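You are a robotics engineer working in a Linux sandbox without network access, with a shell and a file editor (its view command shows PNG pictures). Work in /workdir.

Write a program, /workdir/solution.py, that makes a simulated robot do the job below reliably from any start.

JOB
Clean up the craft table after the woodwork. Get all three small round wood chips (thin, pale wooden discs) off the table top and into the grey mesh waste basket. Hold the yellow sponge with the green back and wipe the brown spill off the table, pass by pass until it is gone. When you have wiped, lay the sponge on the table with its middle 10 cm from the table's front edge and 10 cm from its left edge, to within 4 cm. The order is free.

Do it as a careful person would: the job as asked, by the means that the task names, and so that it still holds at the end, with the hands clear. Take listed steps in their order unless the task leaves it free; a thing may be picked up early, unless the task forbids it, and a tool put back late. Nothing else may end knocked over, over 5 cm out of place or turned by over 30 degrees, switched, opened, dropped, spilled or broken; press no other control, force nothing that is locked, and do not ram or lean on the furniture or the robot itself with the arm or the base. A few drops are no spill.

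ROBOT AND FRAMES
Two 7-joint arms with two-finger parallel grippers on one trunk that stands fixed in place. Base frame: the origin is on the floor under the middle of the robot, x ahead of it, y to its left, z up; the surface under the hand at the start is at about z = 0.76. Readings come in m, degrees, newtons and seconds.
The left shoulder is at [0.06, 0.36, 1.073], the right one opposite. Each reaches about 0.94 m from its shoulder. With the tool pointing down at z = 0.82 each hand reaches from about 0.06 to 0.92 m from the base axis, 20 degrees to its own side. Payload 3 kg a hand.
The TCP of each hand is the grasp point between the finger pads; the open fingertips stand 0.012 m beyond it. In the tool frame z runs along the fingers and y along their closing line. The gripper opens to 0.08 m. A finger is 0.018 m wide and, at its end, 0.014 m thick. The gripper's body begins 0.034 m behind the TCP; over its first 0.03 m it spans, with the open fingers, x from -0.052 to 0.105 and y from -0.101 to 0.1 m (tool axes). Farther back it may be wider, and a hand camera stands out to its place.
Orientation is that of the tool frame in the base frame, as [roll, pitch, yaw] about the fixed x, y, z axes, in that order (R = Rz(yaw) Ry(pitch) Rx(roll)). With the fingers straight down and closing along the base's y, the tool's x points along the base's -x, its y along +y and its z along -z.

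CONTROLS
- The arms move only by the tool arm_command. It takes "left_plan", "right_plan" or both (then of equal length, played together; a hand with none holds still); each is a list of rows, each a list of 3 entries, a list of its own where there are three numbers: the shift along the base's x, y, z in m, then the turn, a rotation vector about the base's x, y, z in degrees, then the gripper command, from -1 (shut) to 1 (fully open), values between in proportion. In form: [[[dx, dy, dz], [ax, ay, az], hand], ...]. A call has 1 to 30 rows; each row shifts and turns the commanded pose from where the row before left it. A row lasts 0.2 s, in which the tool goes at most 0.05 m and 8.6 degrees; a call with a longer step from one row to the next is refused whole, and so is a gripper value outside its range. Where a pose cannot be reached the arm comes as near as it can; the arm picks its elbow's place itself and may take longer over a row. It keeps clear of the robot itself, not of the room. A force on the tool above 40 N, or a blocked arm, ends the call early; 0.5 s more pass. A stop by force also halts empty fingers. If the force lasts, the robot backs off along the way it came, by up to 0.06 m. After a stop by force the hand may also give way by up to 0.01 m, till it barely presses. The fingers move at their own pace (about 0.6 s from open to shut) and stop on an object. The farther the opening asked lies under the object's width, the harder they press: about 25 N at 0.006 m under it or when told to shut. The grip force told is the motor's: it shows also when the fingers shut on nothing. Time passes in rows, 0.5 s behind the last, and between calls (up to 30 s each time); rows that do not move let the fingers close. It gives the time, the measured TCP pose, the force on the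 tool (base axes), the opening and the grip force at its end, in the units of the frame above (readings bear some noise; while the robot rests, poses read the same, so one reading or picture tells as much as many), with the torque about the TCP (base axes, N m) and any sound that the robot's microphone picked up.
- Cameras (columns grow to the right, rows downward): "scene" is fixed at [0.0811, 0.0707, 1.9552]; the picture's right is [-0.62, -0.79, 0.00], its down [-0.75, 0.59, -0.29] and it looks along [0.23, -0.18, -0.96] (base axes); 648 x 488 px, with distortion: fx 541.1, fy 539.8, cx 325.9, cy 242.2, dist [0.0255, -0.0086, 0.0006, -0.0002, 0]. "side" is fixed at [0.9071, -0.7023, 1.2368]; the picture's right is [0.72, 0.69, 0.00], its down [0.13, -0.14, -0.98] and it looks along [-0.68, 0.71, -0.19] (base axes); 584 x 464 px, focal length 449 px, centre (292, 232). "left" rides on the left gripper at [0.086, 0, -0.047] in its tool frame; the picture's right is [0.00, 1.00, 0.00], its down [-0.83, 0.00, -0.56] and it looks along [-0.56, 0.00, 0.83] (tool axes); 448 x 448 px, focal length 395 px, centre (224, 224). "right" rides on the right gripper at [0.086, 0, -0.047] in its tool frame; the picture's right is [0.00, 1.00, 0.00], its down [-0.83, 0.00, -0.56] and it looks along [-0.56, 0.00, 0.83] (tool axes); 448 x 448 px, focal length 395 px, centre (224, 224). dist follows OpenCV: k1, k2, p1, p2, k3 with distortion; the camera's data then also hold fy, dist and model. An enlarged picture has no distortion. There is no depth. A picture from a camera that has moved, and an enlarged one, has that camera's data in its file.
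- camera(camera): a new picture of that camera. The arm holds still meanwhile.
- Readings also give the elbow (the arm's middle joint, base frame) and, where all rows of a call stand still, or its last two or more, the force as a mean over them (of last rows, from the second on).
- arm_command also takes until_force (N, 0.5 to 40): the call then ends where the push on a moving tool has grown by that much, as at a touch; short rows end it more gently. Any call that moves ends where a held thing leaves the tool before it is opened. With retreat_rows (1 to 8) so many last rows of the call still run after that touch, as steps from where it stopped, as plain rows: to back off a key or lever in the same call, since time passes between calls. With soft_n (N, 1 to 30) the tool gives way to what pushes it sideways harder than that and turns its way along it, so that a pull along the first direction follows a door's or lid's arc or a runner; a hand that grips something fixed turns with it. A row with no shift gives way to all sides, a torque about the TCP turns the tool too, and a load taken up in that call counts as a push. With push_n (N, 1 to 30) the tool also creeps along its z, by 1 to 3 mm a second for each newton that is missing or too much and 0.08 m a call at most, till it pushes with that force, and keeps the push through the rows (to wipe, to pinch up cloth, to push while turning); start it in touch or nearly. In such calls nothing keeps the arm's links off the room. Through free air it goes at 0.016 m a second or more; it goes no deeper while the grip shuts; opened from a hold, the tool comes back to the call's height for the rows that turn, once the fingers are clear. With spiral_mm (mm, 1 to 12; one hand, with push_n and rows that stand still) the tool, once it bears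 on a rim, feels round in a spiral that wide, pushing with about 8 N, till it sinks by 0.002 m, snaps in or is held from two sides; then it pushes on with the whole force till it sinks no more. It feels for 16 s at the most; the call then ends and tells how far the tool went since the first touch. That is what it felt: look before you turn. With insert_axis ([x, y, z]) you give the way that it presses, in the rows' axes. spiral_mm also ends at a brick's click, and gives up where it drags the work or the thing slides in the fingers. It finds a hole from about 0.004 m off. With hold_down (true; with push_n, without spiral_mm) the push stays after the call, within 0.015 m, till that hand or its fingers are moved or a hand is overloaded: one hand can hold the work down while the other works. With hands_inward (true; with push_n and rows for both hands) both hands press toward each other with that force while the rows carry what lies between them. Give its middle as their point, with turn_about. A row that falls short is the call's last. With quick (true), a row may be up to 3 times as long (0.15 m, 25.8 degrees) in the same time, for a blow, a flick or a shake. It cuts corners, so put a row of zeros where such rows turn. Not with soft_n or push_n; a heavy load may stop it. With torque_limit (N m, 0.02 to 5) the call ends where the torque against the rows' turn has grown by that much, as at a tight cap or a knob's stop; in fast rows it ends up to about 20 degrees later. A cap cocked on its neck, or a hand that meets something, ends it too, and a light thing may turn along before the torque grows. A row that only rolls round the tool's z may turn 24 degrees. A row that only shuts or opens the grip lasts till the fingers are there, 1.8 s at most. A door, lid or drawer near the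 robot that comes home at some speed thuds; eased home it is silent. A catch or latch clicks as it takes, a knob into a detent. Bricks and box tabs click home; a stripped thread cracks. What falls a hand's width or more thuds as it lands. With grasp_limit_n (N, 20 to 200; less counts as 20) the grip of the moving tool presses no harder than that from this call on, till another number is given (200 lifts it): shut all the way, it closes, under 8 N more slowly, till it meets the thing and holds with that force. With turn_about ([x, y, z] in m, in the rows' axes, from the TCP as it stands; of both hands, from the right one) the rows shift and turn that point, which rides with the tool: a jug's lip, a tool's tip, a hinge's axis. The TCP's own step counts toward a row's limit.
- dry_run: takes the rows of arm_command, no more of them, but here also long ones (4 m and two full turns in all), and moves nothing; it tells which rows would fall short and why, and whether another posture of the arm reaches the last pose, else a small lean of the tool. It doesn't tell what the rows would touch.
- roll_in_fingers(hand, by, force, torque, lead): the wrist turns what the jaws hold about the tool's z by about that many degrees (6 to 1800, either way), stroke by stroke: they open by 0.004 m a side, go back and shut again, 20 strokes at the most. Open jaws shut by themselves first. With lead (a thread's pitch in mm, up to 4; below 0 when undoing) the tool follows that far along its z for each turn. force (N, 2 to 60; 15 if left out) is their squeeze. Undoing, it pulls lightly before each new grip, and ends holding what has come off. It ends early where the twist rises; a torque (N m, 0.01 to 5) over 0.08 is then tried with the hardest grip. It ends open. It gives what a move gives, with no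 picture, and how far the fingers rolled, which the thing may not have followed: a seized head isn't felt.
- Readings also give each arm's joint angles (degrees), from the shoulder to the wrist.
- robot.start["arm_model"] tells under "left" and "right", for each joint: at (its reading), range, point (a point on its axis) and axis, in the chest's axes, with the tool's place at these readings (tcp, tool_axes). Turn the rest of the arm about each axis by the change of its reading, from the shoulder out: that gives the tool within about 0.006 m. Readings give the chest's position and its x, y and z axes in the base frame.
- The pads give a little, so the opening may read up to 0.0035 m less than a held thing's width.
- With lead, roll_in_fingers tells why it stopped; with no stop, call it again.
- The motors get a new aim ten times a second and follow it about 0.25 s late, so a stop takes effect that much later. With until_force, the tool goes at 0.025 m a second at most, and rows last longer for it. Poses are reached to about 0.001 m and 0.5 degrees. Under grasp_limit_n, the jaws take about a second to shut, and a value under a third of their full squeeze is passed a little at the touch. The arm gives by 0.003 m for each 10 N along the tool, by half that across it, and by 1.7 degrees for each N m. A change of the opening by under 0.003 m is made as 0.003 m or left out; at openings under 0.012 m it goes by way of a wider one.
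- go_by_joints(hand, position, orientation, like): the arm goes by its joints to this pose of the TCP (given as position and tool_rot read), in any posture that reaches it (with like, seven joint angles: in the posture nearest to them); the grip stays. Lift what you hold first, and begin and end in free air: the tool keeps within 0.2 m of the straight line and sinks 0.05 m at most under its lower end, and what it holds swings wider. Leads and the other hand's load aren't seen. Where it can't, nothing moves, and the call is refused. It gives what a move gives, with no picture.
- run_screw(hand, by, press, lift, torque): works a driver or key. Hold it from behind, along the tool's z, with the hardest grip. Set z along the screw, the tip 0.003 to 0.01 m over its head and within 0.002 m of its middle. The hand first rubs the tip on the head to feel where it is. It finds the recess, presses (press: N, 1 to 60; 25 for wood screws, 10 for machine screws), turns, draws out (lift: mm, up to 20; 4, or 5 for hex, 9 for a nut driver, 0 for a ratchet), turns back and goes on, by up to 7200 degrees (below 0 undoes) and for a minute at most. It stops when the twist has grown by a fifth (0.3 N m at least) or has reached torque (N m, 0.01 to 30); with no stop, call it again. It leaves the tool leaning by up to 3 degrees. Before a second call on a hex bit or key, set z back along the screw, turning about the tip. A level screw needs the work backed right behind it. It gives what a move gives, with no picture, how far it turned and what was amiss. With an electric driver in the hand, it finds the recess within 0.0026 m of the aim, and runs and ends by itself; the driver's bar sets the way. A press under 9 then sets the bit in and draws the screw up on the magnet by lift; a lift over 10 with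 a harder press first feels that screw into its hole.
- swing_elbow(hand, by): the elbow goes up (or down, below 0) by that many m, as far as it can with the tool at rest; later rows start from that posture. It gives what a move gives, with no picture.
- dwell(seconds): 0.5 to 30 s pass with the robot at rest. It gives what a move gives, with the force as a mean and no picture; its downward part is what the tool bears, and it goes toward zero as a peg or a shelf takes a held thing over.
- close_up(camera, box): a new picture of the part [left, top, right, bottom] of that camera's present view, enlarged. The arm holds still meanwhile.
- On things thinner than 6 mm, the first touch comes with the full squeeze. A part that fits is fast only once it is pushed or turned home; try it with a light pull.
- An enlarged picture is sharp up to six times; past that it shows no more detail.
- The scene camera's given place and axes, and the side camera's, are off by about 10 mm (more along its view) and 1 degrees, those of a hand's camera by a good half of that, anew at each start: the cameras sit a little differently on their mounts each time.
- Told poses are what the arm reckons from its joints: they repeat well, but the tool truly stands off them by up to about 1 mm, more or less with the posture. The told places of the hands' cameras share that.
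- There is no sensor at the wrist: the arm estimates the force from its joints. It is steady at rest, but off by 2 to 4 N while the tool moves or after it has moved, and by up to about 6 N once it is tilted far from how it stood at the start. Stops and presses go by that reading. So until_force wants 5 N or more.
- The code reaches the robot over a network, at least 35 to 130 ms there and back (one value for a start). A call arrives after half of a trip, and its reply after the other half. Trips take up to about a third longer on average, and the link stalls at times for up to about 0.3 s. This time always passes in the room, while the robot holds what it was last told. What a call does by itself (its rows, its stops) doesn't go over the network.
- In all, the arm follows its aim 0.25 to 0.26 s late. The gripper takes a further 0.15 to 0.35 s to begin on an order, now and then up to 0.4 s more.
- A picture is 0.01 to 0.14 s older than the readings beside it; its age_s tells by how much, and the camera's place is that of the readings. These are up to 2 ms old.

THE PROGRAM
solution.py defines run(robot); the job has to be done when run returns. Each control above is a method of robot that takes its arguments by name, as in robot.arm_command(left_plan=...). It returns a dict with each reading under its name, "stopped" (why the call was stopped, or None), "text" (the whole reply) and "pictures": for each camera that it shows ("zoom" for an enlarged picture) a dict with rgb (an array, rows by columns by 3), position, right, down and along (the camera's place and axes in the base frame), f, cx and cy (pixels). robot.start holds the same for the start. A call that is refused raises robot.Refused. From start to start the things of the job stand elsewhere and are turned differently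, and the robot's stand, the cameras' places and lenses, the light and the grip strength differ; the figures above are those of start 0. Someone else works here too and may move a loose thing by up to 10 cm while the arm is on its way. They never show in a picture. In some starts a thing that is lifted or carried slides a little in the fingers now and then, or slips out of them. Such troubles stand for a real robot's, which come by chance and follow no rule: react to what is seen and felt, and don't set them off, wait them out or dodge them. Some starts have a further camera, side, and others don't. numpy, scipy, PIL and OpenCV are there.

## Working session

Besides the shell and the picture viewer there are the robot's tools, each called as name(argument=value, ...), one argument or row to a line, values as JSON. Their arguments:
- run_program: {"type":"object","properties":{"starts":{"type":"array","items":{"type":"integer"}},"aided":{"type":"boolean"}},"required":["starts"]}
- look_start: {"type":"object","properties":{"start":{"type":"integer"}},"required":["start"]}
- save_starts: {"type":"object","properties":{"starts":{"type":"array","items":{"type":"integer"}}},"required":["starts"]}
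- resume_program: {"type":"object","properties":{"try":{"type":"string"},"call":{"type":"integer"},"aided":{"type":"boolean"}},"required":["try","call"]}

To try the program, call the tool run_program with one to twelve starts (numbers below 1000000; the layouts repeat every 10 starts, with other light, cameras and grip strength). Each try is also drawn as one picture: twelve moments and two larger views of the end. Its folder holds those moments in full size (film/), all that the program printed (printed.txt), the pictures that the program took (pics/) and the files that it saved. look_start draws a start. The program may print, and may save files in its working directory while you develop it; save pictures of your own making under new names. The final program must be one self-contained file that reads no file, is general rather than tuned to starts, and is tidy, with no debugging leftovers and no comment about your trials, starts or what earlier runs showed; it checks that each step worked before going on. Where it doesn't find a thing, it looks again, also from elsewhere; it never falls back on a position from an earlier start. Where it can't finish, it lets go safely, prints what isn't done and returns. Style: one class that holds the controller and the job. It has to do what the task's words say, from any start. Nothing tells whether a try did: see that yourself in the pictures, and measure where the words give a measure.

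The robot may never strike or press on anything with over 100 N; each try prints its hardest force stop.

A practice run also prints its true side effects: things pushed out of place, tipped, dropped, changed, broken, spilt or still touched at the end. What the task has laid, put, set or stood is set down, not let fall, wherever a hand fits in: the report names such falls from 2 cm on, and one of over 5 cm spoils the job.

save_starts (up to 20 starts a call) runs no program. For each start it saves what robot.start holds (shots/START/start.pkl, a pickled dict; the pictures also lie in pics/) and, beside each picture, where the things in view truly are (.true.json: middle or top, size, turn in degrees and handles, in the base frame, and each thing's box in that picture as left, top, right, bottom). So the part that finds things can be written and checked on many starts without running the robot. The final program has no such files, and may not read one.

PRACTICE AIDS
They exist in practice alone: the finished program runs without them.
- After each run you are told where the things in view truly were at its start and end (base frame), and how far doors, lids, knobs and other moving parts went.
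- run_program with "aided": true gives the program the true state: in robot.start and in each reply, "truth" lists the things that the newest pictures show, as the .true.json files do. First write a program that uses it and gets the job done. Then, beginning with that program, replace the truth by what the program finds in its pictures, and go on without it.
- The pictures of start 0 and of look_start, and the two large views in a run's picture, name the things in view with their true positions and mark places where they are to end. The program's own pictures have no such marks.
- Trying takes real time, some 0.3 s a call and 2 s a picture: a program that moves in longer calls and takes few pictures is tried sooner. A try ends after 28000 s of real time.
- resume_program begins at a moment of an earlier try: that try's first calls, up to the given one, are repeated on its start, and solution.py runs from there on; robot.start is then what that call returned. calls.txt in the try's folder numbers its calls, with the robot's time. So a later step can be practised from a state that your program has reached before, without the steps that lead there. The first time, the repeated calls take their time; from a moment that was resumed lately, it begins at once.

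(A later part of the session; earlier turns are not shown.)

```bash
cd /workdir && ls runs/007_start22 | head -50 && cat src/dev_log.py && tail -n 45 runs/007_start22/log.txt | cut -c1-220
```

```text
calls.txt
film
film.png
log.txt
pics
printed.txt
solution.py
v005_x_left.pkl
v007_x_left.pkl
v009_x_left.pkl
v010_x_right.pkl
v013_x_left.pkl
v016_x_left.pkl
v017_x_right.pkl
v020_x_right.pkl
v022_x_left.pkl
v023_x_right.pkl
v025_x_left.pkl
v034_x_right.pkl
v039_x_left.pkl
v040_x_right.pkl
v043_x_right.pkl
v045_x_left.pkl
v046_x_right.pkl
v048_x_left.pkl
v057_x_right.pkl
v062_x_left.pkl
v063_x_right.pkl
v066_x_right.pkl
v068_x_left.pkl
v069_x_right.pkl
v071_x_left.pkl
v080_x_right.pkl
v086_x_left.pkl
v087_x_right.pkl
v090_x_left.pkl
v092_x_left.pkl
v121_x_left.pkl


import pickle, functools, time, traceback
def _short(x):
    if isinstance(x, np.ndarray): return str(np.round(x, 3).tolist()) if x.size < 10 else "array%s" % (x.shape,)
    if isinstance(x, (float, np.floating)): return "%.3f" % x
    if isinstance(x, dict): return "view" if "rgb" in x else "{" + ", ".join("%s: %s" % (k, _short(v)) for k, v in x.items()) + "}"
    if isinstance(x, (list, tuple)): return "(" + ", ".join(_short(v) for v in x[:8]) + ")"
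    return getattr(x, "__name__", None) or str(x)
def _log(self, *a):
    with open("log.txt", "a") as f: print("%6.1f" % self.state["t"], *a, file=f)
def _wrap(name):
    f = getattr(CraftTableCleaner, name)
    @functools.wraps(f)
    def g(self, *a, **k):
        try: r = f(self, *a, **k)
        except Exception as e:
            _log(self, name, "RAISED", repr(e)[:300]); raise
        _log(self, name, _short(a), "->", _short(r), "| L", _short(self.position("left")), self.state["left_grip_width"], self.state["left_gripper_force"])
        return r
    setattr(CraftTableCleaner, name, g)
for _n in "table_in basket_in chips_in chips_inside sponge_in stains_in find_chip plan_pinch plan_raise take_chip carry_chip lanes plan_work plan_grip take_sponge set_down wipe inspect feel".split(): _wrap(_n)
_call = CraftTableCleaner.call
def _logged_call(self, control, **arguments):
    self.calls = getattr(self, "calls", 0) + 1
    try: r = _call(self, control, **arguments)
    except self.robot.Refused as e:
        _log(self, "REFUSED", self.calls, control, str(e)[:200]); raise
    if r.get("stopped"): _log(self, "STOP", self.calls, control, r["stopped"][:150], r.get("left_wrist_force"), r.get("left_position"))
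    if control == "camera":
        cam = arguments["camera"]
        pickle.dump({"pic": r["pictures"][cam], "truth": r.get("truth"), "state": {k: v for k, v in self.state.items() if k not in ("pictures", "truth", "text")}}, open("v%03d_x_%s.pkl" % (self.calls, cam), "wb"))
        _log(self, "picture", self.calls, cam, _short(self.camera_shift.get(cam, np.zeros(3)) * 1000))
    return r
CraftTableCleaner.call = _logged_call
  79.1 picture 68 left [-4.063, -0.913, 2.686]
  79.1 chips_in (view, ([0.419, -0.036], [0.499, 0.044]), 0.001) -> ((0.136, [0.459, 0.001])) | L [0.46, 0.004, 0.892] 0.0497 0.1
  79.1 picture 69 right [-2.553, -0.462, -2.119]
  79.1 basket_in (view) -> [0.369, -0.283] | L [0.46, 0.004, 0.892] 0.0497 0.1
  80.5 picture 71 left [-4.603, -0.363, 2.598]
  80.5 chips_in (view, ([0.419, -0.039], [0.499, 0.041]), 0.001) -> ((0.124, [0.458, 0.001])) | L [0.458, 0.001, 0.811] 0.0497 0.1
  82.7 feel (left, [0.458, 0.001, 0.778], 0.005) -> False | L [0.457, 0.001, 0.778] 0.0497 0.1
  85.5 STOP 73 arm_command stopped in row 12 (left hand): the force on the tool changed by as much as was asked; the commanded pose now lies on the row's line, as far along as t [3.7, -1.7, 2.3] [0.4572, 0.001, 0.7722]
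  85.5 feel (left, [0.458, 0.001, 0.768], 0.001) -> True | L [0.457, 0.001, 0.772] 0.0496 0.1
  88.3 take_chip (left, [0.459, 0.004], {heading: -41.760, lean: 0.000, back: [0.0, 0.0], spot: [0.453, 0.021], top: [0.453, 0.021, 1.14], joints: [41.188, -7.37, -0.328, 116.825, -0.05, 70.552, -0.881], margin: 0.076}) 
  90.2 plan_raise (left, [0.453, 0.021]) -> ([0.453, 0.021, 1.14], [[-0.743, 0.669, 0.002], [0.669, 0.743, 0.0], [-0.002, 0.002, -1.0]]) | L [0.452, 0.02, 0.83] 0.0234 25.1
  96.0 picture 80 right [-2.247, 0.59, -1.699]
  96.0 basket_in (view) -> [0.369, -0.283] | L [0.357, -0.305, 1.095] 0.0234 25.2
  98.1 carry_chip (left, [0.453, 0.021]) -> True | L [0.357, -0.304, 1.095] 0.0504 0.0
 102.9 picture 86 left [-5.11, -0.378, 2.687]
 102.9 sponge_in (view) -> ([0.469, 0.291], 176.634) | L [0.39, 0.201, 1.187] 0.0799 0.2
 102.9 inspect ([0.351, 0.3]) -> ([0.469, 0.291], 176.634) | L [0.39, 0.201, 1.187] 0.0799 0.2
 102.9 picture 87 right [-2.464, -0.691, -2.021]
 102.9 basket_in (view) -> [0.372, -0.283] | L [0.39, 0.201, 1.187] 0.0799 0.2
 102.9 plan_work (([0.351, 0.3], [0.367, 0.266], [0.368, 0.049], [0.344, 0.266], [0.345, 0.049], [0.32, 0.266], [0.321, 0.049])) -> (0.250, -18.000) | L [0.39, 0.201, 1.187] 0.0799 0.2
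 102.9 plan_grip (([0.469, 0.291], 176.634), -18.000, 0.250) -> {heading: 356.634, top: [0.469, 0.291, 1.14], joints: [8.611, -14.067, 0.17, 121.417, 1.704, 90.583, 5.152], margin: 0.100, crowding: 0.000} | L [0.39, 0.20
 106.1 picture 90 left [-5.11, -0.378, 2.687]
 106.1 sponge_in (view) -> ([0.469, 0.29], 176.987) | L [0.469, 0.29, 0.907] 0.0799 0.0
 107.1 picture 92 left [-5.11, -0.378, 2.687]
 107.1 sponge_in (view) -> ([0.469, 0.289], 176.634) | L [0.469, 0.29, 0.847] 0.0799 0.1
 110.9 feel (left, [0.469, 0.289, 0.787], 0.005) -> False | L [0.469, 0.29, 0.787] 0.0799 0.0
 113.1 STOP 96 arm_command stopped in row 1 (left hand): the held thing left the tool; the commanded pose is now the measured one [2.6, -1.5, 3.4] [0.469, 0.2898, 0.7877]
 114.3 take_sponge (([0.469, 0.291], 176.634), -18.000, {heading: 356.634, top: [0.469, 0.291, 1.14], joints: [8.611, -14.067, 0.17, 121.417, 1.704, 90.583, 5.152], margin: 0.100, crowding: 0.000}) -> True | L [0.469, 0.
 119.0 STOP 100 arm_command stopped in row 10 (left hand): the force on the tool changed by as much as was asked; the commanded pose now lies on the row's line, as far along as t [1.9, -2.1, 2.0] [0.3671, 0.2664, 0.7884]
 119.0 feel (left, [0.367, 0.266, 0.779], 0.003) -> True | L [0.367, 0.266, 0.788] 0.0434 5.9
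 119.0 set_down ([0.367, 0.266], [[-0.951, -0.004, -0.309], [-0.004, 1.0, -0.001], [0.309, 0.0, -0.951]]) -> True | L [0.367, 0.266, 0.788] 0.0434 5.9
 131.1 STOP 105 arm_command stopped in row 12 (left hand): the force on the tool changed by as much as was asked; the commanded pose now lies on the row's line, as far along as t [2.0, -1.1, 3.0] [0.3444, 0.2657, 0.787]
 131.1 feel (left, [0.344, 0.266, 0.779], 0.003) -> True | L [0.344, 0.266, 0.787] 0.0435 6.1
 131.1 set_down ([0.344, 0.266], [[-0.951, -0.004, -0.309], [-0.004, 1.0, -0.001], [0.309, 0.0, -0.951]]) -> True | L [0.344, 0.266, 0.787] 0.0435 6.1
 143.1 STOP 110 arm_command stopped in row 11 (left hand): the force on the tool changed by as much as was asked; the commanded pose now lies on the row's line, as far along as t [3.0, -1.1, 3.0] [0.3209, 0.2664, 0.7865]
 143.1 feel (left, [0.32, 0.266, 0.779], 0.003) -> True | L [0.321, 0.266, 0.786] 0.0435 6.8
 143.1 set_down ([0.32, 0.266], [[-0.951, -0.004, -0.309], [-0.004, 1.0, -0.001], [0.309, 0.0, -0.951]]) -> True | L [0.321, 0.266, 0.786] 0.0435 6.8
 150.6 wipe ([[-0.951, -0.004, -0.309], [-0.004, 1.0, -0.001], [0.309, 0.0, -0.951]]) -> True | L [0.32, 0.262, 0.781] 0.0437 6.6
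 155.4 STOP 115 arm_command stopped in row 12 (left hand): the force on the tool changed by as much as was asked; the commanded pose now lies on the row's line, as far along as t [2.1, -0.9, 2.4] [0.3517, 0.3004, 0.7874]
 155.4 feel (left, [0.351, 0.3, 0.779], 0.003) -> True | L [0.352, 0.3, 0.787] 0.0435 6.1
 155.4 set_down ([0.351, 0.3], [[-0.951, -0.004, -0.309], [-0.004, 1.0, -0.001], [0.309, 0.0, -0.951]]) -> True | L [0.352, 0.3, 0.787] 0.0435 6.1
 161.8 picture 121 left [-5.11, -0.378, 2.687]
 161.8 stains_in (view) -> (array(361, 2), array(361,)) | L [0.39, 0.201, 1.187] 0.0799 0.1
 161.8 sponge_in (view) -> ([0.352, 0.301], 0.000) | L [0.39, 0.201, 1.187] 0.0799 0.1
 161.8 inspect ([0.351, 0.3]) -> ([0.352, 0.301], 0.000) | L [0.39, 0.201, 1.187] 0.0799 0.1
```

```bash
cd /workdir && tail -n 62 runs/007_start25/log.txt | cut -c1-220; echo; sed -n 1,60p runs/007_start29/log.txt | cut -c1-200
```

```text
  91.5 take_chip (left, [0.316, -0.136], {heading: -62.723, lean: 0.000, back: [-0.0, 0.0], spot: [0.324, -0.142], top: [0.324, -0.142, 1.14], joints: [62.416, 1.12, -0.144, 106.908, 0.004, 71.98, -0.446], margin: 0.100}
  93.4 plan_raise (left, [0.324, -0.142]) -> ([0.324, -0.142, 1.14], [[-0.46, 0.888, 0.006], [0.888, 0.46, 0.003], [0.0, 0.007, -1.0]]) | L [0.324, -0.142, 0.83] 0.0235 22.9
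  99.8 picture 79 right [-2.675, 1.54, 7.358]
  99.8 basket_in (view) -> [0.318, -0.466] | L [0.306, -0.444, 1.123] 0.0235 23.2
 102.8 carry_chip (left, [0.324, -0.142]) -> True | L [0.306, -0.444, 1.122] 0.0495 0.2
 105.6 picture 83 left [-6.867, -0.581, -0.687]
 105.6 chips_in (view, ([0.19, -0.251], [0.656, 0.368]), 0.001) -> () | L [0.344, 0.158, 1.187] 0.0495 0.1
 107.7 picture 85 left [-6.625, -0.221, -0.165]
 107.7 chips_in (view, ([0.19, -0.558], [0.656, 0.242]), 0.001) -> ((0.055, [0.275, -0.175])) | L [0.335, -0.063, 1.193] 0.0495 0.0
 107.7 find_chip () -> [0.275, -0.175] | L [0.335, -0.063, 1.193] 0.0495 0.0
 107.7 picture 86 right [-2.943, 1.378, 7.753]
 107.7 basket_in (view) -> [0.318, -0.466] | L [0.335, -0.063, 1.193] 0.0495 0.0
 107.7 chips_inside (view) -> 2 | L [0.335, -0.063, 1.193] 0.0495 0.0
 107.7 plan_pinch (left, [0.275, -0.175]) -> {heading: -68.072, lean: 0.000, back: [-0.0, 0.0], spot: [0.324, -0.142], top: [0.324, -0.142, 1.14], joints: [64.098, 1.122, -1.841, 106.906, 0.039, 71.98, -5.821], margin: 0
 111.9 picture 89 right [-2.088, 0.703, 7.253]
 111.9 basket_in (view) -> [0.318, -0.466] | L [0.324, -0.142, 0.919] 0.0495 0.0
 113.1 picture 91 left [-8.033, -0.83, -1.289]
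 113.1 chips_in (view, ([0.235, -0.215], [0.315, -0.135]), 0.001) -> ((0.122, [0.27, -0.177])) | L [0.276, -0.176, 0.893] 0.0495 0.1
 113.1 picture 92 right [-2.412, 1.455, 8.305]
 113.1 basket_in (view) -> [0.318, -0.466] | L [0.276, -0.176, 0.893] 0.0495 0.1
 114.7 picture 94 left [-7.285, -0.485, -1.463]
 114.7 chips_in (view, ([0.23, -0.217], [0.31, -0.137]), 0.001) -> ((0.124, [0.268, -0.176])) | L [0.27, -0.178, 0.811] 0.0495 0.0
 117.0 feel (left, [0.268, -0.176, 0.778], 0.005) -> False | L [0.268, -0.175, 0.779] 0.0495 0.1
 120.4 STOP 96 arm_command stopped in row 14 (left hand): the force on the tool changed by as much as was asked; the commanded pose now lies on the row's line, as far along as t [-1.2, 0.7, 0.5] [0.2682, -0.1768, 0.7725]
 120.4 feel (left, [0.268, -0.176, 0.768], 0.001) -> True | L [0.268, -0.177, 0.772] 0.0495 0.1
 123.6 take_chip (left, [0.275, -0.175], {heading: -68.072, lean: 0.000, back: [-0.0, 0.0], spot: [0.324, -0.142], top: [0.324, -0.142, 1.14], joints: [64.098, 1.122, -1.841, 106.906, 0.039, 71.98, -5.821], margin: 0.100
 125.8 plan_raise (left, [0.324, -0.142]) -> ([0.324, -0.142, 1.14], [[-0.375, 0.927, -0.002], [0.927, 0.375, 0.001], [0.002, -0.002, -1.0]]) | L [0.324, -0.142, 0.83] 0.0235 23.0
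 131.8 picture 103 right [-3.262, 1.666, 7.96]
 131.8 basket_in (view) -> [0.318, -0.466] | L [0.306, -0.488, 1.131] 0.0237 22.9
 134.1 carry_chip (left, [0.324, -0.142]) -> True | L [0.306, -0.488, 1.131] 0.0497 0.0
 138.2 picture 108 left [-7.674, -0.645, -1.287]
 138.2 sponge_in (view) -> ([0.446, 0.265], 1.909) | L [0.344, 0.158, 1.187] 0.0797 0.1
 138.2 inspect ([0.306, 0.258]) -> ([0.446, 0.265], 1.909) | L [0.344, 0.158, 1.187] 0.0797 0.1
 138.2 picture 109 right [-2.809, 1.155, 7.726]
 138.2 basket_in (view) -> [0.318, -0.466] | L [0.344, 0.158, 1.187] 0.0797 0.1
 138.2 plan_work (([0.306, 0.258], [0.321, 0.223], [0.32, 0.006], [0.297, 0.223], [0.296, 0.006], [0.274, 0.223], [0.273, 0.006])) -> (-0.250, -24.000) | L [0.344, 0.158, 1.187] 0.0797 0.1
 138.2 plan_grip (([0.446, 0.265], 1.909), -24.000, -0.250) -> {heading: 1.909, top: [0.446, 0.265, 1.14], joints: [10.548, -13.292, 0.376, 120.6, 5.29, 96.141, 12.286], margin: 0.100, crowding: 0.000} | L [0.344, 0.158,
 141.9 picture 112 left [-7.674, -0.645, -1.287]
 141.9 sponge_in (view) -> ([0.444, 0.261], 2.010) | L [0.446, 0.265, 0.907] 0.0797 0.0
 143.1 picture 114 left [-7.674, -0.645, -1.287]
 143.1 sponge_in (view) -> ([0.443, 0.26], 1.909) | L [0.443, 0.26, 0.848] 0.0797 0.1
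 147.1 feel (left, [0.443, 0.26, 0.787], 0.005) -> False | L [0.443, 0.26, 0.786] 0.0797 0.0
 149.4 STOP 118 arm_command stopped in row 1 (left hand): the held thing left the tool; the commanded pose is now the measured one [-2.6, 0.6, 4.0] [0.4435, 0.2603, 0.7878]
 150.7 take_sponge (([0.446, 0.265], 1.909), -24.000, {heading: 1.909, top: [0.446, 0.265, 1.14], joints: [10.548, -13.292, 0.376, 120.6, 5.29, 96.141, 12.286], margin: 0.100, crowding: 0.000}) -> True | L [0.443, 0.26, 
 153.6 STOP 121 arm_command stopped in row 5 (left hand): the held thing left the tool; the commanded pose is now the measured one [-1.1, 0.8, 0.9] [0.3204, 0.2228, 0.8118]
 157.1 STOP 123 arm_command stopped in row 10 (left hand): the force on the tool changed by as much as was asked; the commanded pose now lies on the row's line, as far along as t [0.5, 0.9, 3.7] [0.3209, 0.2222, 0.7885]
 157.1 feel (left, [0.321, 0.223, 0.779], 0.003) -> True | L [0.321, 0.222, 0.788] 0.0411 6.6
 157.1 set_down ([0.321, 0.223], [[-0.914, 0.004, -0.407], [0.004, 1.0, 0.002], [0.407, 0.0, -0.914]]) -> True | L [0.321, 0.222, 0.788] 0.0411 6.6
 169.4 STOP 128 arm_command stopped in row 11 (left hand): the force on the tool changed by as much as was asked; the commanded pose now lies on the row's line, as far along as t [0.4, 1.2, 4.2] [0.2978, 0.2222, 0.7872]
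 169.4 feel (left, [0.297, 0.223, 0.779], 0.003) -> True | L [0.298, 0.222, 0.787] 0.0412 6.1
 169.4 set_down ([0.297, 0.223], [[-0.914, 0.004, -0.407], [0.004, 1.0, 0.002], [0.407, 0.0, -0.914]]) -> True | L [0.298, 0.222, 0.787] 0.0412 6.1
 181.6 STOP 133 arm_command stopped in row 11 (left hand): the force on the tool changed by as much as was asked; the commanded pose now lies on the row's line, as far along as t [-1.0, -0.7, 3.5] [0.2742, 0.2227, 0.7873
 181.6 feel (left, [0.274, 0.223, 0.779], 0.003) -> True | L [0.274, 0.223, 0.787] 0.0412 6.5
 181.6 set_down ([0.274, 0.223], [[-0.914, 0.004, -0.407], [0.004, 1.0, 0.002], [0.407, 0.0, -0.914]]) -> True | L [0.274, 0.223, 0.787] 0.0412 6.5
 189.2 wipe ([[-0.914, 0.004, -0.407], [0.004, 1.0, 0.002], [0.407, 0.0, -0.914]]) -> True | L [0.275, 0.221, 0.782] 0.0415 7.4
 194.2 STOP 138 arm_command stopped in row 11 (left hand): the force on the tool changed by as much as was asked; the commanded pose now lies on the row's line, as far along as t [-1.5, -0.3, 3.5] [0.306, 0.257, 0.7862]
 194.2 feel (left, [0.306, 0.258, 0.779], 0.003) -> True | L [0.306, 0.257, 0.786] 0.0413 6.6
 194.2 set_down ([0.306, 0.258], [[-0.914, 0.004, -0.407], [0.004, 1.0, 0.002], [0.407, 0.0, -0.914]]) -> True | L [0.306, 0.257, 0.786] 0.0413 6.6
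 201.2 picture 144 left [-7.674, -0.645, -1.287]
 201.2 stains_in (view) -> (array(835, 2), array(835,)) | L [0.344, 0.158, 1.188] 0.08 0.1
 201.2 sponge_in (view) -> ([0.309, 0.262], 0.000) | L [0.344, 0.158, 1.188] 0.08 0.1
 201.2 inspect ([0.306, 0.258]) -> ([0.309, 0.262], 0.000) | L [0.344, 0.158, 1.188] 0.08 0.1

   7.6 picture 5 left [0.0, 0.0, 0.0]
   7.6 table_in (view) -> ([0.201, 0.394], [[1.0, -0.004], [0.004, 1.0]]) | L [0.414, 0.219, 1.302] 0.0499 0.1
   9.4 picture 7 left [2.805, 0.025, 3.379]
   9.4 table_in (view) -> ([0.202, 0.395], [[1.0, -0.004], [0.004, 1.0]]) | L [0.358, 0.245, 1.182] 0.0499 0.1
  11.5 picture 9 left [2.747, 0.302, 3.3]
  11.5 picture 10 right [0.0, 0.0, 0.0]
  11.5 basket_in (view) -> [0.312, -0.448] | L [0.333, -0.026, 1.193] 0.0499 0.1
  15.6 picture 13 left [2.562, 0.652, 3.796]
  15.6 stains_in (view) -> (array(6664, 2), array(6664,)) | L [0.341, 0.196, 1.187] 0.0499 0.0
  15.6 lanes (array(6245, 2)) -> (([0.378, 0.262], [0.379, 0.044]), ([0.351, 0.262], [0.352, 0.044]), ([0.325, 0.262], [0.326, 0.044]), ([0.298, 0.262], [0.299, 0.044]), ([0.271, 0.262], [0.272, 0.043
  18.2 picture 16 left [2.897, 0.295, 3.477]
  18.2 chips_in (view, ([0.192, -0.202], [0.657, 0.407]), 0.001) -> ((0.099, [0.225, -0.015]), (0.053, [0.396, 0.111])) | L [0.341, 0.196, 1.187] 0.0499 0.1
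  18.2 find_chip () -> [0.225, -0.015] | L [0.341, 0.196, 1.187] 0.0499 0.1
  18.2 picture 17 right [2.84, -1.952, 3.78]
  18.2 basket_in (view) -> [0.312, -0.445] | L [0.341, 0.196, 1.187] 0.0499 0.1
  18.2 chips_inside (view) -> 0 | L [0.341, 0.196, 1.187] 0.0499 0.1
  18.2 plan_pinch (left, [0.225, -0.015]) -> {heading: -66.278, lean: 0.000, back: [-0.0, 0.0], spot: [0.324, -0.024], top: [0.324, -0.024, 1.14], joints: [61.173, -16.714, -5.078, 126.408, -1.549, 70
  22.7 picture 20 right [3.195, -1.735, 3.489]
  22.7 basket_in (view) -> [0.312, -0.445] | L [0.323, -0.024, 0.92] 0.0499 0.2
  24.1 picture 22 left [2.786, 0.395, 3.41]
  24.1 chips_in (view, ([0.185, -0.055], [0.265, 0.025]), 0.001) -> ((0.152, [0.222, -0.013])) | L [0.225, -0.015, 0.892] 0.0499 0.0
  24.1 picture 23 right [3.442, -1.492, 3.605]
  24.1 basket_in (view) -> [0.312, -0.445] | L [0.225, -0.015, 0.892] 0.0499 0.0
  25.7 picture 25 left [2.647, 0.917, 4.003]
  25.7 chips_in (view, ([0.182, -0.053], [0.262, 0.027]), 0.001) -> ((0.080, [0.222, -0.012])) | L [0.222, -0.012, 0.812] 0.0499 0.2
  27.9 feel (left, [0.222, -0.012, 0.778], 0.005) -> False | L [0.223, -0.011, 0.778] 0.0499 0.0
  30.5 STOP 27 arm_command stopped in row 10 (left hand): the force on the tool changed by as much as was asked; the commanded pose now lies on the row's line, as far along as t [0.1, 0.7, -1.3] [0.22
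  30.5 feel (left, [0.222, -0.012, 0.768], 0.001) -> True | L [0.222, -0.012, 0.773] 0.0499 0.0
  33.4 take_chip (left, [0.225, -0.015], {heading: -66.278, lean: 0.000, back: [-0.0, 0.0], spot: [0.324, -0.024], top: [0.324, -0.024, 1.14], joints: [61.173, -16.714, -5.078, 126.408, -1.549, 70.24,
  35.8 plan_raise (left, [0.324, -0.024]) -> ([0.324, -0.024, 1.14], [[-0.402, 0.916, -0.001], [0.916, 0.402, 0.002], [0.002, 0.0, -1.0]]) | L [0.324, -0.023, 0.829] 0.0238 24.3
  41.9 STOP 33 arm_command stopped in row 13 (left hand): the held thing left the tool; the commanded pose is now the measured one [0.1, 0.4, -2.7] [0.3348, -0.3696, 1.1241]
  41.9 carry_chip (left, [0.324, -0.024]) -> False | L [0.335, -0.37, 1.124] 0.0 18.9
  41.9 picture 34 right [3.088, -1.805, 3.565]
  41.9 basket_in (view) -> [0.312, -0.445] | L [0.335, -0.37, 1.124] 0.0 18.9
  41.9 chips_inside (view) -> 1 | L [0.335, -0.37, 1.124] 0.0 18.9
  46.0 picture 37 left [2.33, 0.72, 3.808]
  46.0 chips_in (view, ([0.192, -0.201], [0.657, 0.407]), 0.001) -> ((0.051, [0.396, 0.11])) | L [0.341, 0.196, 1.187] 0.0497 0.0
  46.0 find_chip () -> [0.396, 0.11] | L [0.341, 0.196, 1.187] 0.0497 0.0
  46.0 picture 38 right [3.211, -1.91, 3.572]
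  46.0 basket_in (view) -> [0.312, -0.445] | L [0.341, 0.196, 1.187] 0.0497 0.0
  46.0 chips_inside (view) -> 1 | L [0.341, 0.196, 1.187] 0.0497 0.0
  46.0 plan_pinch (left, [0.396, 0.11]) -> {heading: -36.588, lean: 0.000, back: [0.0, 0.0], spot: [0.403, 0.116], top: [0.403, 0.116, 1.14], joints: [35.987, -24.715, -0.501, 133.771, -0.22, 70.933, 
  50.1 picture 41 right [2.777, -1.857, 3.73]
  50.1 basket_in (view) -> [0.312, -0.445] | L [0.403, 0.116, 0.921] 0.0497 0.0
  51.1 picture 43 left [2.165, 0.397, 4.013]
  51.1 chips_in (view, ([0.356, 0.07], [0.436, 0.15]), 0.001) -> ((0.125, [0.394, 0.114])) | L [0.396, 0.111, 0.892] 0.0497 0.2
  51.1 picture 44 right [3.534, -1.351, 3.609]
  51.1 basket_in (view) -> [0.312, -0.445] | L [0.396, 0.111, 0.892] 0.0497 0.2
  52.4 picture 46 left [2.798, 0.261, 3.934]
  52.4 chips_in (view, ([0.354, 0.074], [0.434, 0.154]), 0.001) -> ((0.134, [0.394, 0.114])) | L [0.394, 0.114, 0.812] 0.0497 0.1
  54.6 feel (left, [0.394, 0.114, 0.778], 0.005) -> False | L [0.394, 0.114, 0.778] 0.0497 0.1
  57.3 STOP 48 arm_command stopped in row 10 (left hand): the force on the tool changed by as much as was asked; the commanded pose now lies on the row's line, as far along as t [0.8, 0.8, -1.7] [0.39
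  57.3 feel (left, [0.394, 0.114, 0.768], 0.001) -> True | L [0.394, 0.114, 0.773] 0.0497 0.1
  59.7 take_chip (left, [0.396, 0.11], {heading: -36.588, lean: 0.000, back: [0.0, 0.0], spot: [0.403, 0.116], top: [0.403, 0.116, 1.14], joints: [35.987, -24.715, -0.501, 133.771, -0.22, 70.933, -0.9
  61.6 plan_raise (left, [0.403, 0.116]) -> ([0.403, 0.116, 1.14], [[-0.807, 0.591, 0.005], [0.591, 0.807, 0.003], [-0.002, 0.005, -1.0]]) | L [0.403, 0.117, 0.83] 0.0233 23.7
  68.8 picture 55 right [3.261, -1.092, 3.835]
  68.8 basket_in (view) -> [0.312, -0.445] | L [0.3, -0.423, 1.114] 0.0233 24.1
  71.0 carry_chip (left, [0.403, 0.116]) -> True | L [0.3, -0.424, 1.113] 0.0504 0.1
  73.9 picture 59 left [2.468, 0.71, 3.914]
  73.9 chips_in (view, ([0.192, -0.203], [0.657, 0.407]), 0.001) -> () | L [0.341, 0.196, 1.187] 0.0504 0.1
```

```bash
cd /workdir && cat topng.py && L=""; for d in runs/007_start*; do L="$L $(ls $d/v*_x_left.pkl | tail -n 1)"; done; echo $L; python3 topng.py m.png 4 448 $L
```

```text
import sys,pickle,cv2,numpy as np,os
out,cols,size=sys.argv[1],int(sys.argv[2]),int(sys.argv[3]); ims=[]
for f in sys.argv[4:]:
    im=pickle.load(open(f,'rb'))['pic']['rgb'][:,:,::-1]; k=size/max(im.shape[:2]); im=cv2.resize(im,None,fx=k,fy=k,interpolation=cv2.INTER_AREA)
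    c=np.zeros((size,size,3),np.uint8); c[:im.shape[0],:im.shape[1]]=im[:size,:size]
    cv2.putText(c,f.split('_start')[-1][:-4],(4,14),0,.45,(0,255,255),1); ims.append(c)
while len(ims)%cols: ims.append(np.zeros_like(ims[0]))
cv2.imwrite(out,np.vstack([np.hstack(ims[i:i+cols]) for i in range(0,len(ims),cols)]))
runs/007_start21/v120_x_left.pkl runs/007_start22/v121_x_left.pkl runs/007_start24/v121_x_left.pkl runs/007_start25/v144_x_left.pkl runs/007_start27/v120_x_left.pkl runs/007_start28/v123_x_left.pkl runs/007_start29/v129_x_left.pkl runs/007_start30/v120_x_left.pkl runs/007_start31/v120_x_left.pkl runs/007_start32/v121_x_left.pkl runs/007_start33/v120_x_left.pkl runs/007_start34/v120_x_left.pkl
```

View /workdir/m.png

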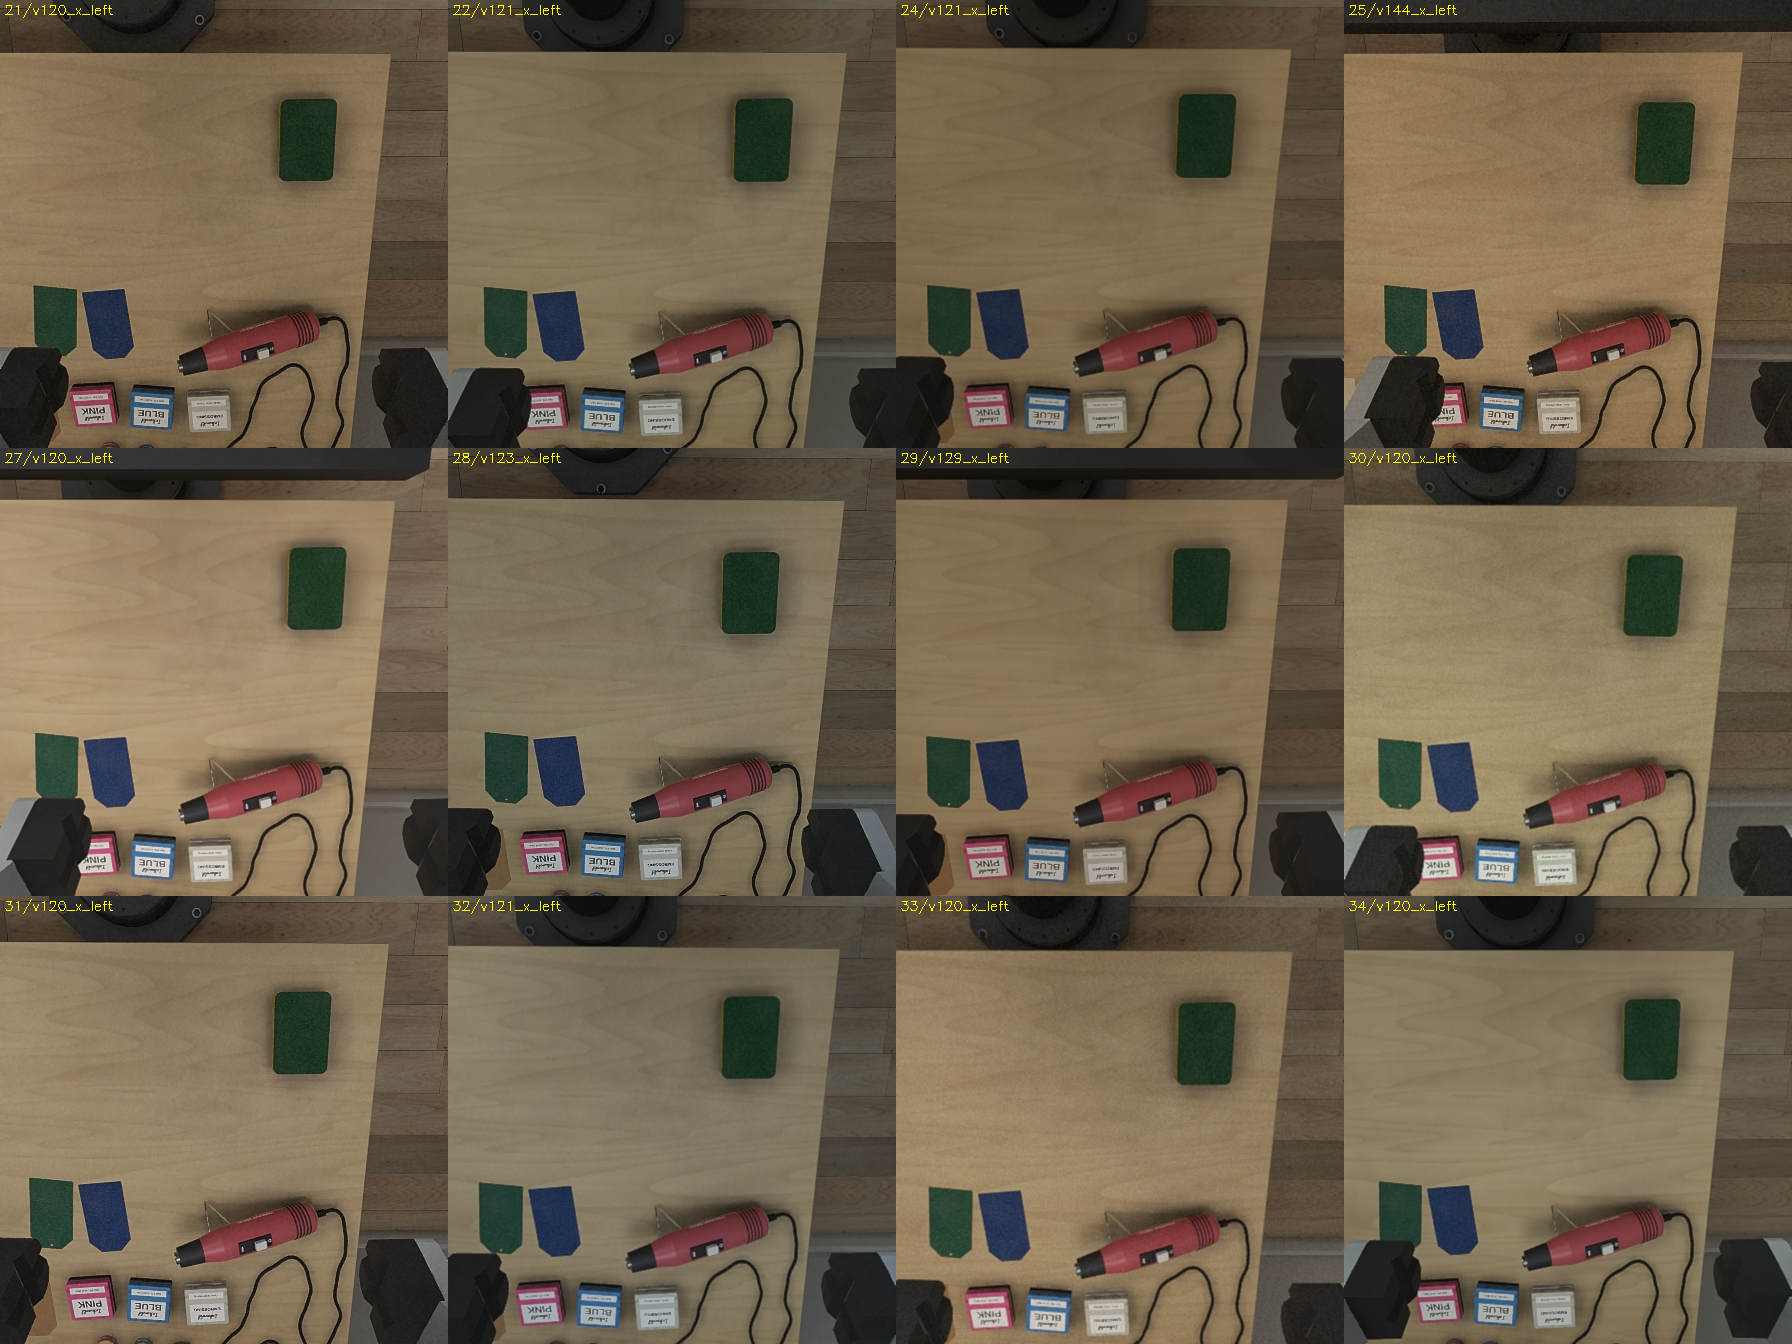

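run_program(
  starts=[1040,2351,3462,4573,5684,6795,7806,8917,9028,10139,11246,12355],
)

```text
start 1040: the program ran to its end; ended at 177 s after 122 calls; force stops 0; side effects: none; picture: runs/008_start1040/film.png
truly, at the start (base frame, m): wooden disc middle [0.392, -0.042, 0.762], turned 157.0 degrees; waste paper basket middle [0.354, -0.272, 0.905], turned 179.0 degrees; wooden disc middle [0.503, -0.086, 0.762], turned -33.0 degrees; wooden disc middle [0.485, 0.004, 0.762], turned -165.0 degrees; sponge middle [0.451, 0.306, 0.776]; table front strip top [0.385, -0.5, 0.76], turned -90.0 degrees; patterned paper pad middle [0.992, -0.24, 1.234], turned -88.0 degrees; box lid middle [0.996, -0.03, 1.312], turned -99.0 degrees
truly, at the end (base frame, m): wooden disc middle [0.338, -0.294, 0.766], turned 170.0 degrees; waste paper basket middle [0.354, -0.272, 0.905], turned 179.0 degrees; wooden disc middle [0.339, -0.25, 0.766], turned -8.0 degrees; wooden disc middle [0.379, -0.271, 0.766], turned 128.0 degrees; sponge middle [0.352, 0.29, 0.776]; table front strip top [0.385, -0.5, 0.76], turned -90.0 degrees
truly, parts that move: heat tool switch slides from 0 (shut) to 10 (open) mm: -0 at the start, -0 to -0 on the way, -0 at the end
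Done: the chips are in the basket, the spill is gone and the sponge lies at its place.

start 2351: the program ran to its end; ended at 176 s after 123 calls; force stops 0; side effects: none; picture: runs/008_start2351/film.png
truly, at the start (base frame, m): wooden disc middle [0.503, -0.012, 0.762], turned 108.0 degrees; waste paper basket middle [0.425, -0.276, 0.905], turned 11.0 degrees; wooden disc middle [0.542, 0.124, 0.762], turned 66.0 degrees; wooden disc middle [0.329, -0.004, 0.762], turned -103.0 degrees; sponge middle [0.428, 0.337, 0.776]
truly, at the end (base frame, m): wooden disc middle [0.413, -0.256, 0.766], turned 103.0 degrees; waste paper basket middle [0.425, -0.276, 0.905], turned 11.0 degrees; wooden disc middle [0.452, -0.277, 0.766], turned 34.0 degrees; wooden disc middle [0.412, -0.301, 0.766], turned -111.0 degrees; sponge middle [0.399, 0.347, 0.776]; table front strip top [0.435, -0.45, 0.76], turned -90.0 degrees
truly, parts that move: heat tool switch slides from 0 (shut) to 10 (open) mm: -0 at the start, -0 to -0 on the way, -0 at the end
Done: the chips are in the basket, the spill is gone and the sponge lies at its place.

start 3462: the program ran to its end; ended at 172 s after 121 calls; force stops 1, the hardest at 40 N; side effects: none; picture: runs/008_start3462/film.png
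truly, at the start (base frame, m): wooden disc middle [0.436, -0.074, 0.762], turned -5.0 degrees; waste paper basket middle [0.369, -0.284, 0.905], turned 7.0 degrees; wooden disc middle [0.457, 0.002, 0.762], turned 158.0 degrees; wooden disc middle [0.262, 0.128, 0.762], turned 73.0 degrees; sponge middle [0.468, 0.29, 0.776]
truly, at the end (base frame, m): wooden disc middle [0.356, -0.266, 0.766], turned 24.0 degrees; waste paper basket middle [0.369, -0.284, 0.905], turned 7.0 degrees; wooden disc middle [0.353, -0.312, 0.766], turned 133.0 degrees; wooden disc middle [0.394, -0.289, 0.766], turned 61.0 degrees; sponge middle [0.353, 0.298, 0.776]; table front strip top [0.385, -0.5, 0.76], turned -90.0 degrees
truly, parts that move: heat tool switch slides from 0 (shut) to 10 (open) mm: -0 at the start, -0 to -0 on the way, -0 at the end
Done: the chips are in the basket, the spill is gone and the sponge lies at its place.

start 4573: the program ran to its end; ended at 225 s after 163 calls; force stops 0; side effects: none; picture: runs/008_start4573/film.png
truly, at the start (base frame, m): wooden disc middle [0.475, -0.03, 0.762], turned -115.0 degrees; waste paper basket middle [0.4, -0.25, 0.905], turned -90.0 degrees; wooden disc middle [0.269, 0.186, 0.762], turned -129.0 degrees; wooden disc middle [0.382, -0.034, 0.762], turned -36.0 degrees; sponge middle [0.383, 0.235, 0.776]
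truly, at the end (base frame, m): wooden disc middle [0.384, -0.27, 0.766], turned -105.0 degrees; waste paper basket middle [0.4, -0.25, 0.905], turned -90.0 degrees; wooden disc middle [0.383, -0.23, 0.766], turned -159.0 degrees; wooden disc middle [0.42, -0.245, 0.766], turned -29.0 degrees; sponge middle [0.35, 0.301, 0.776]; table front strip top [0.385, -0.5, 0.76], turned -90.0 degrees
truly, parts that move: heat tool switch slides from 0 (shut) to 10 (open) mm: -0 at the start, -0 to -0 on the way, -0 at the end
Done: the chips are in the basket, the spill is gone and the sponge lies at its place.

start 5684: the program ran to its end; ended at 169 s after 124 calls; force stops 0; side effects: none; picture: runs/008_start5684/film.png
truly, at the start (base frame, m): wooden disc middle [0.402, -0.118, 0.762], turned 89.0 degrees; waste paper basket middle [0.366, -0.305, 0.905], turned -164.0 degrees; wooden disc middle [0.344, -0.016, 0.762], turned 13.0 degrees; wooden disc middle [0.491, -0.036, 0.762], turned 162.0 degrees; sponge middle [0.461, 0.256, 0.776]; table front strip top [0.385, -0.55, 0.76], turned -90.0 degrees
truly, at the end (base frame, m): wooden disc middle [0.363, -0.274, 0.766], turned 109.0 degrees; waste paper basket middle [0.366, -0.305, 0.905], turned -164.0 degrees; wooden disc middle [0.364, -0.222, 0.766], turned 28.0 degrees; wooden disc middle [0.385, -0.303, 0.766], turned 140.0 degrees; sponge middle [0.353, 0.253, 0.776]; table front strip top [0.385, -0.55, 0.76], turned -90.0 degrees
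truly, parts that move: heat tool switch slides from 0 (shut) to 10 (open) mm: -0 at the start, -0 to -0 on the way, -0 at the end
Done: the chips are in the basket, the spill is gone and the sponge lies at its place.

start 6795: the program ran to its end; ended at 175 s after 122 calls; force stops 0; side effects: none; picture: runs/008_start6795/film.png
truly, at the start (base frame, m): wooden disc middle [0.267, -0.176, 0.762], turned -125.0 degrees; waste paper basket middle [0.323, -0.466, 0.905], turned -109.0 degrees; wooden disc middle [0.297, -0.046, 0.762], turned -122.0 degrees; wooden disc middle [0.307, -0.137, 0.762], turned -169.0 degrees; sponge middle [0.443, 0.26, 0.776]; box lid middle [0.946, 0.08, 1.282], turned -84.0 degrees; gift box middle [0.946, 0.08, 1.256], turned -84.0 degrees
truly, at the end (base frame, m): wooden disc middle [0.306, -0.487, 0.766], turned -131.0 degrees; waste paper basket middle [0.323, -0.466, 0.905], turned -109.0 degrees; wooden disc middle [0.34, -0.463, 0.766], turned -133.0 degrees; wooden disc middle [0.302, -0.444, 0.766], turned -180.0 degrees; sponge middle [0.302, 0.253, 0.776]; table front strip top [0.335, -0.55, 0.76], turned -90.0 degrees
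truly, parts that move: heat tool switch slides from 0 (shut) to 10 (open) mm: -0 at the start, -0 to -0 on the way, -0 at the end
Done: the chips are in the basket, the spill is gone and the sponge lies at its place.

start 7806: the program ran to its end; ended at 261 s after 190 calls; force stops 0; side effects: none; picture: runs/008_start7806/film.png
truly, at the start (base frame, m): wooden disc middle [0.692, 0.049, 0.762], turned -89.0 degrees; waste paper basket middle [0.717, -0.275, 0.905], turned 106.0 degrees; wooden disc middle [0.629, 0.007, 0.762], turned -13.0 degrees; wooden disc middle [0.665, -0.063, 0.762], turned 85.0 degrees; sponge middle [0.797, 0.35, 0.776]; table front strip top [0.735, -0.45, 0.76], turned -90.0 degrees
truly, at the end (base frame, m): wooden disc middle [0.709, -0.251, 0.766], turned -44.0 degrees; waste paper basket middle [0.717, -0.28, 0.905], turned 106.0 degrees; wooden disc middle [0.734, -0.262, 0.766], turned -30.0 degrees; wooden disc middle [0.72, -0.306, 0.766], turned 62.0 degrees; sponge middle [0.705, 0.347, 0.776]; table front strip top [0.735, -0.45, 0.76], turned -90.0 degrees
truly, parts that move: heat tool switch slides from 0 (shut) to 10 (open) mm: -0 at the start, -0 to -0 on the way, -0 at the end
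Done: the chips are in the basket, the spill is gone and the sponge lies at its place.

start 8917: the program ran to its end; ended at 173 s after 121 calls; force stops 0; side effects: none; picture: runs/008_start8917/film.png
truly, at the start (base frame, m): wooden disc middle [0.369, -0.021, 0.762], turned -51.0 degrees; waste paper basket middle [0.324, -0.226, 0.905], turned 98.0 degrees; wooden disc middle [0.323, 0.02, 0.762], turned 102.0 degrees; wooden disc middle [0.366, 0.141, 0.762], turned -122.0 degrees; sponge middle [0.441, 0.06, 0.776]; table front strip top [0.335, -0.45, 0.76], turned -90.0 degrees
truly, at the end (base frame, m): wooden disc middle [0.31, -0.251, 0.766], turned -45.0 degrees; waste paper basket middle [0.324, -0.226, 0.905], turned 98.0 degrees; wooden disc middle [0.31, -0.205, 0.766], turned 87.0 degrees; wooden disc middle [0.352, -0.235, 0.766], turned -150.0 degrees; sponge middle [0.303, 0.348, 0.776]; table front strip top [0.335, -0.45, 0.76], turned -90.0 degrees
truly, parts that move: heat tool switch slides from 0 (shut) to 10 (open) mm: -0 at the start, -0 to -0 on the way, -0 at the end
Done: the chips are in the basket, the spill is gone and the sponge lies at its place.

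start 9028: the program ran to its end; ended at 182 s after 124 calls; force stops 0; side effects: none; picture: runs/008_start9028/film.png
truly, at the start (base frame, m): wooden disc middle [0.401, -0.017, 0.762], turned -25.0 degrees; waste paper basket middle [0.493, -0.333, 0.905], turned -7.0 degrees; wooden disc middle [0.609, -0.154, 0.762], turned -72.0 degrees; wooden disc middle [0.529, -0.115, 0.762], turned -130.0 degrees; sponge middle [0.584, 0.074, 0.776]; table front strip top [0.485, -0.5, 0.76], turned -90.0 degrees
truly, at the end (base frame, m): wooden disc middle [0.524, -0.332, 0.766], turned -35.0 degrees; waste paper basket middle [0.493, -0.333, 0.905], turned -7.0 degrees; wooden disc middle [0.485, -0.35, 0.766], turned -43.0 degrees; wooden disc middle [0.488, -0.313, 0.766], turned -113.0 degrees; sponge middle [0.45, 0.302, 0.776]; table front strip top [0.485, -0.5, 0.76], turned -90.0 degrees
truly, parts that move: heat tool switch slides from 0 (shut) to 10 (open) mm: -0 at the start, -0 to -0 on the way, -0 at the end
Done: the chips are in the basket, the spill is gone and the sponge lies at its place.

start 10139: the program ran to its end; ended at 232 s after 161 calls; force stops 0; side effects: none; picture: runs/008_start10139/film.png
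truly, at the start (base frame, m): wooden disc middle [0.394, 0.115, 0.762], turned 105.0 degrees; waste paper basket middle [0.312, -0.443, 0.905], turned -171.0 degrees; wooden disc middle [0.223, -0.011, 0.762], turned -22.0 degrees; wooden disc middle [0.398, -0.089, 0.762], turned -103.0 degrees; sponge middle [0.375, 0.299, 0.776]
truly, at the end (base frame, m): wooden disc middle [0.298, -0.415, 0.766], turned 63.0 degrees; waste paper basket middle [0.312, -0.443, 0.905], turned -171.0 degrees; wooden disc middle [0.335, -0.434, 0.766], turned -26.0 degrees; wooden disc middle [0.3, -0.463, 0.766], turned -119.0 degrees; sponge middle [0.308, 0.303, 0.776]; table front strip top [0.335, -0.5, 0.76], turned -90.0 degrees
truly, parts that move: heat tool switch slides from 0 (shut) to 10 (open) mm: -0 at the start, -0 to -0 on the way, -0 at the end
Done: the chips are in the basket, the spill is gone and the sponge lies at its place.

start 11246: the program ran to its end; ended at 255 s after 182 calls; force stops 0; side effects: none; picture: runs/008_start11246/film.png
truly, at the start (base frame, m): wooden disc middle [0.692, 0.049, 0.762], turned -89.0 degrees; waste paper basket middle [0.717, -0.275, 0.905], turned 106.0 degrees; wooden disc middle [0.629, 0.007, 0.762], turned -13.0 degrees; wooden disc middle [0.665, -0.063, 0.762], turned 85.0 degrees; sponge middle [0.797, 0.35, 0.776]; table front strip top [0.735, -0.45, 0.76], turned -90.0 degrees
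truly, at the end (base frame, m): wooden disc middle [0.69, -0.282, 0.766], turned -109.0 degrees; waste paper basket middle [0.717, -0.275, 0.905], turned 106.0 degrees; wooden disc middle [0.718, -0.297, 0.766], turned -36.0 degrees; wooden disc middle [0.679, -0.314, 0.766], turned 122.0 degrees; sponge middle [0.704, 0.348, 0.776]; table front strip top [0.735, -0.45, 0.76], turned -90.0 degrees
truly, parts that move: heat tool switch slides from 0 (shut) to 10 (open) mm: -0 at the start, -0 to -0 on the way, -0 at the end
Done: the chips are in the basket, the spill is gone and the sponge lies at its place.

start 12355: the program ran to its end; ended at 226 s after 164 calls; force stops 0; side effects: none; picture: runs/008_start12355/film.png
truly, at the start (base frame, m): wooden disc middle [0.267, -0.176, 0.762], turned -125.0 degrees; waste paper basket middle [0.323, -0.466, 0.905], turned -109.0 degrees; wooden disc middle [0.297, -0.046, 0.762], turned -122.0 degrees; wooden disc middle [0.307, -0.137, 0.762], turned -169.0 degrees; sponge middle [0.443, 0.26, 0.776]; table front strip top [0.335, -0.55, 0.76], turned -90.0 degrees; blue ribbon reel middle [0.906, -0.45, 1.237], turned -93.0 degrees; pink ribbon reel middle [0.926, -0.52, 1.237], turned -71.0 degrees; patterned paper pad middle [0.942, -0.29, 1.234], turned -88.0 degrees; gold twine spool middle [0.916, -0.61, 1.255], turned -96.0 degrees
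truly, at the end (base frame, m): wooden disc middle [0.316, -0.421, 0.766], turned -137.0 degrees; waste paper basket middle [0.323, -0.466, 0.905], turned -109.0 degrees; wooden disc middle [0.35, -0.472, 0.766], turned -149.0 degrees; wooden disc middle [0.311, -0.45, 0.766], turned 177.0 degrees; sponge middle [0.304, 0.246, 0.776]; table front strip top [0.335, -0.55, 0.76], turned -90.0 degrees
truly, parts that move: heat tool switch slides from 0 (shut) to 10 (open) mm: -0 at the start, -0 to -0 on the way, -0 at the end
Done: the chips are in the basket, the spill is gone and the sponge lies at its place.
```

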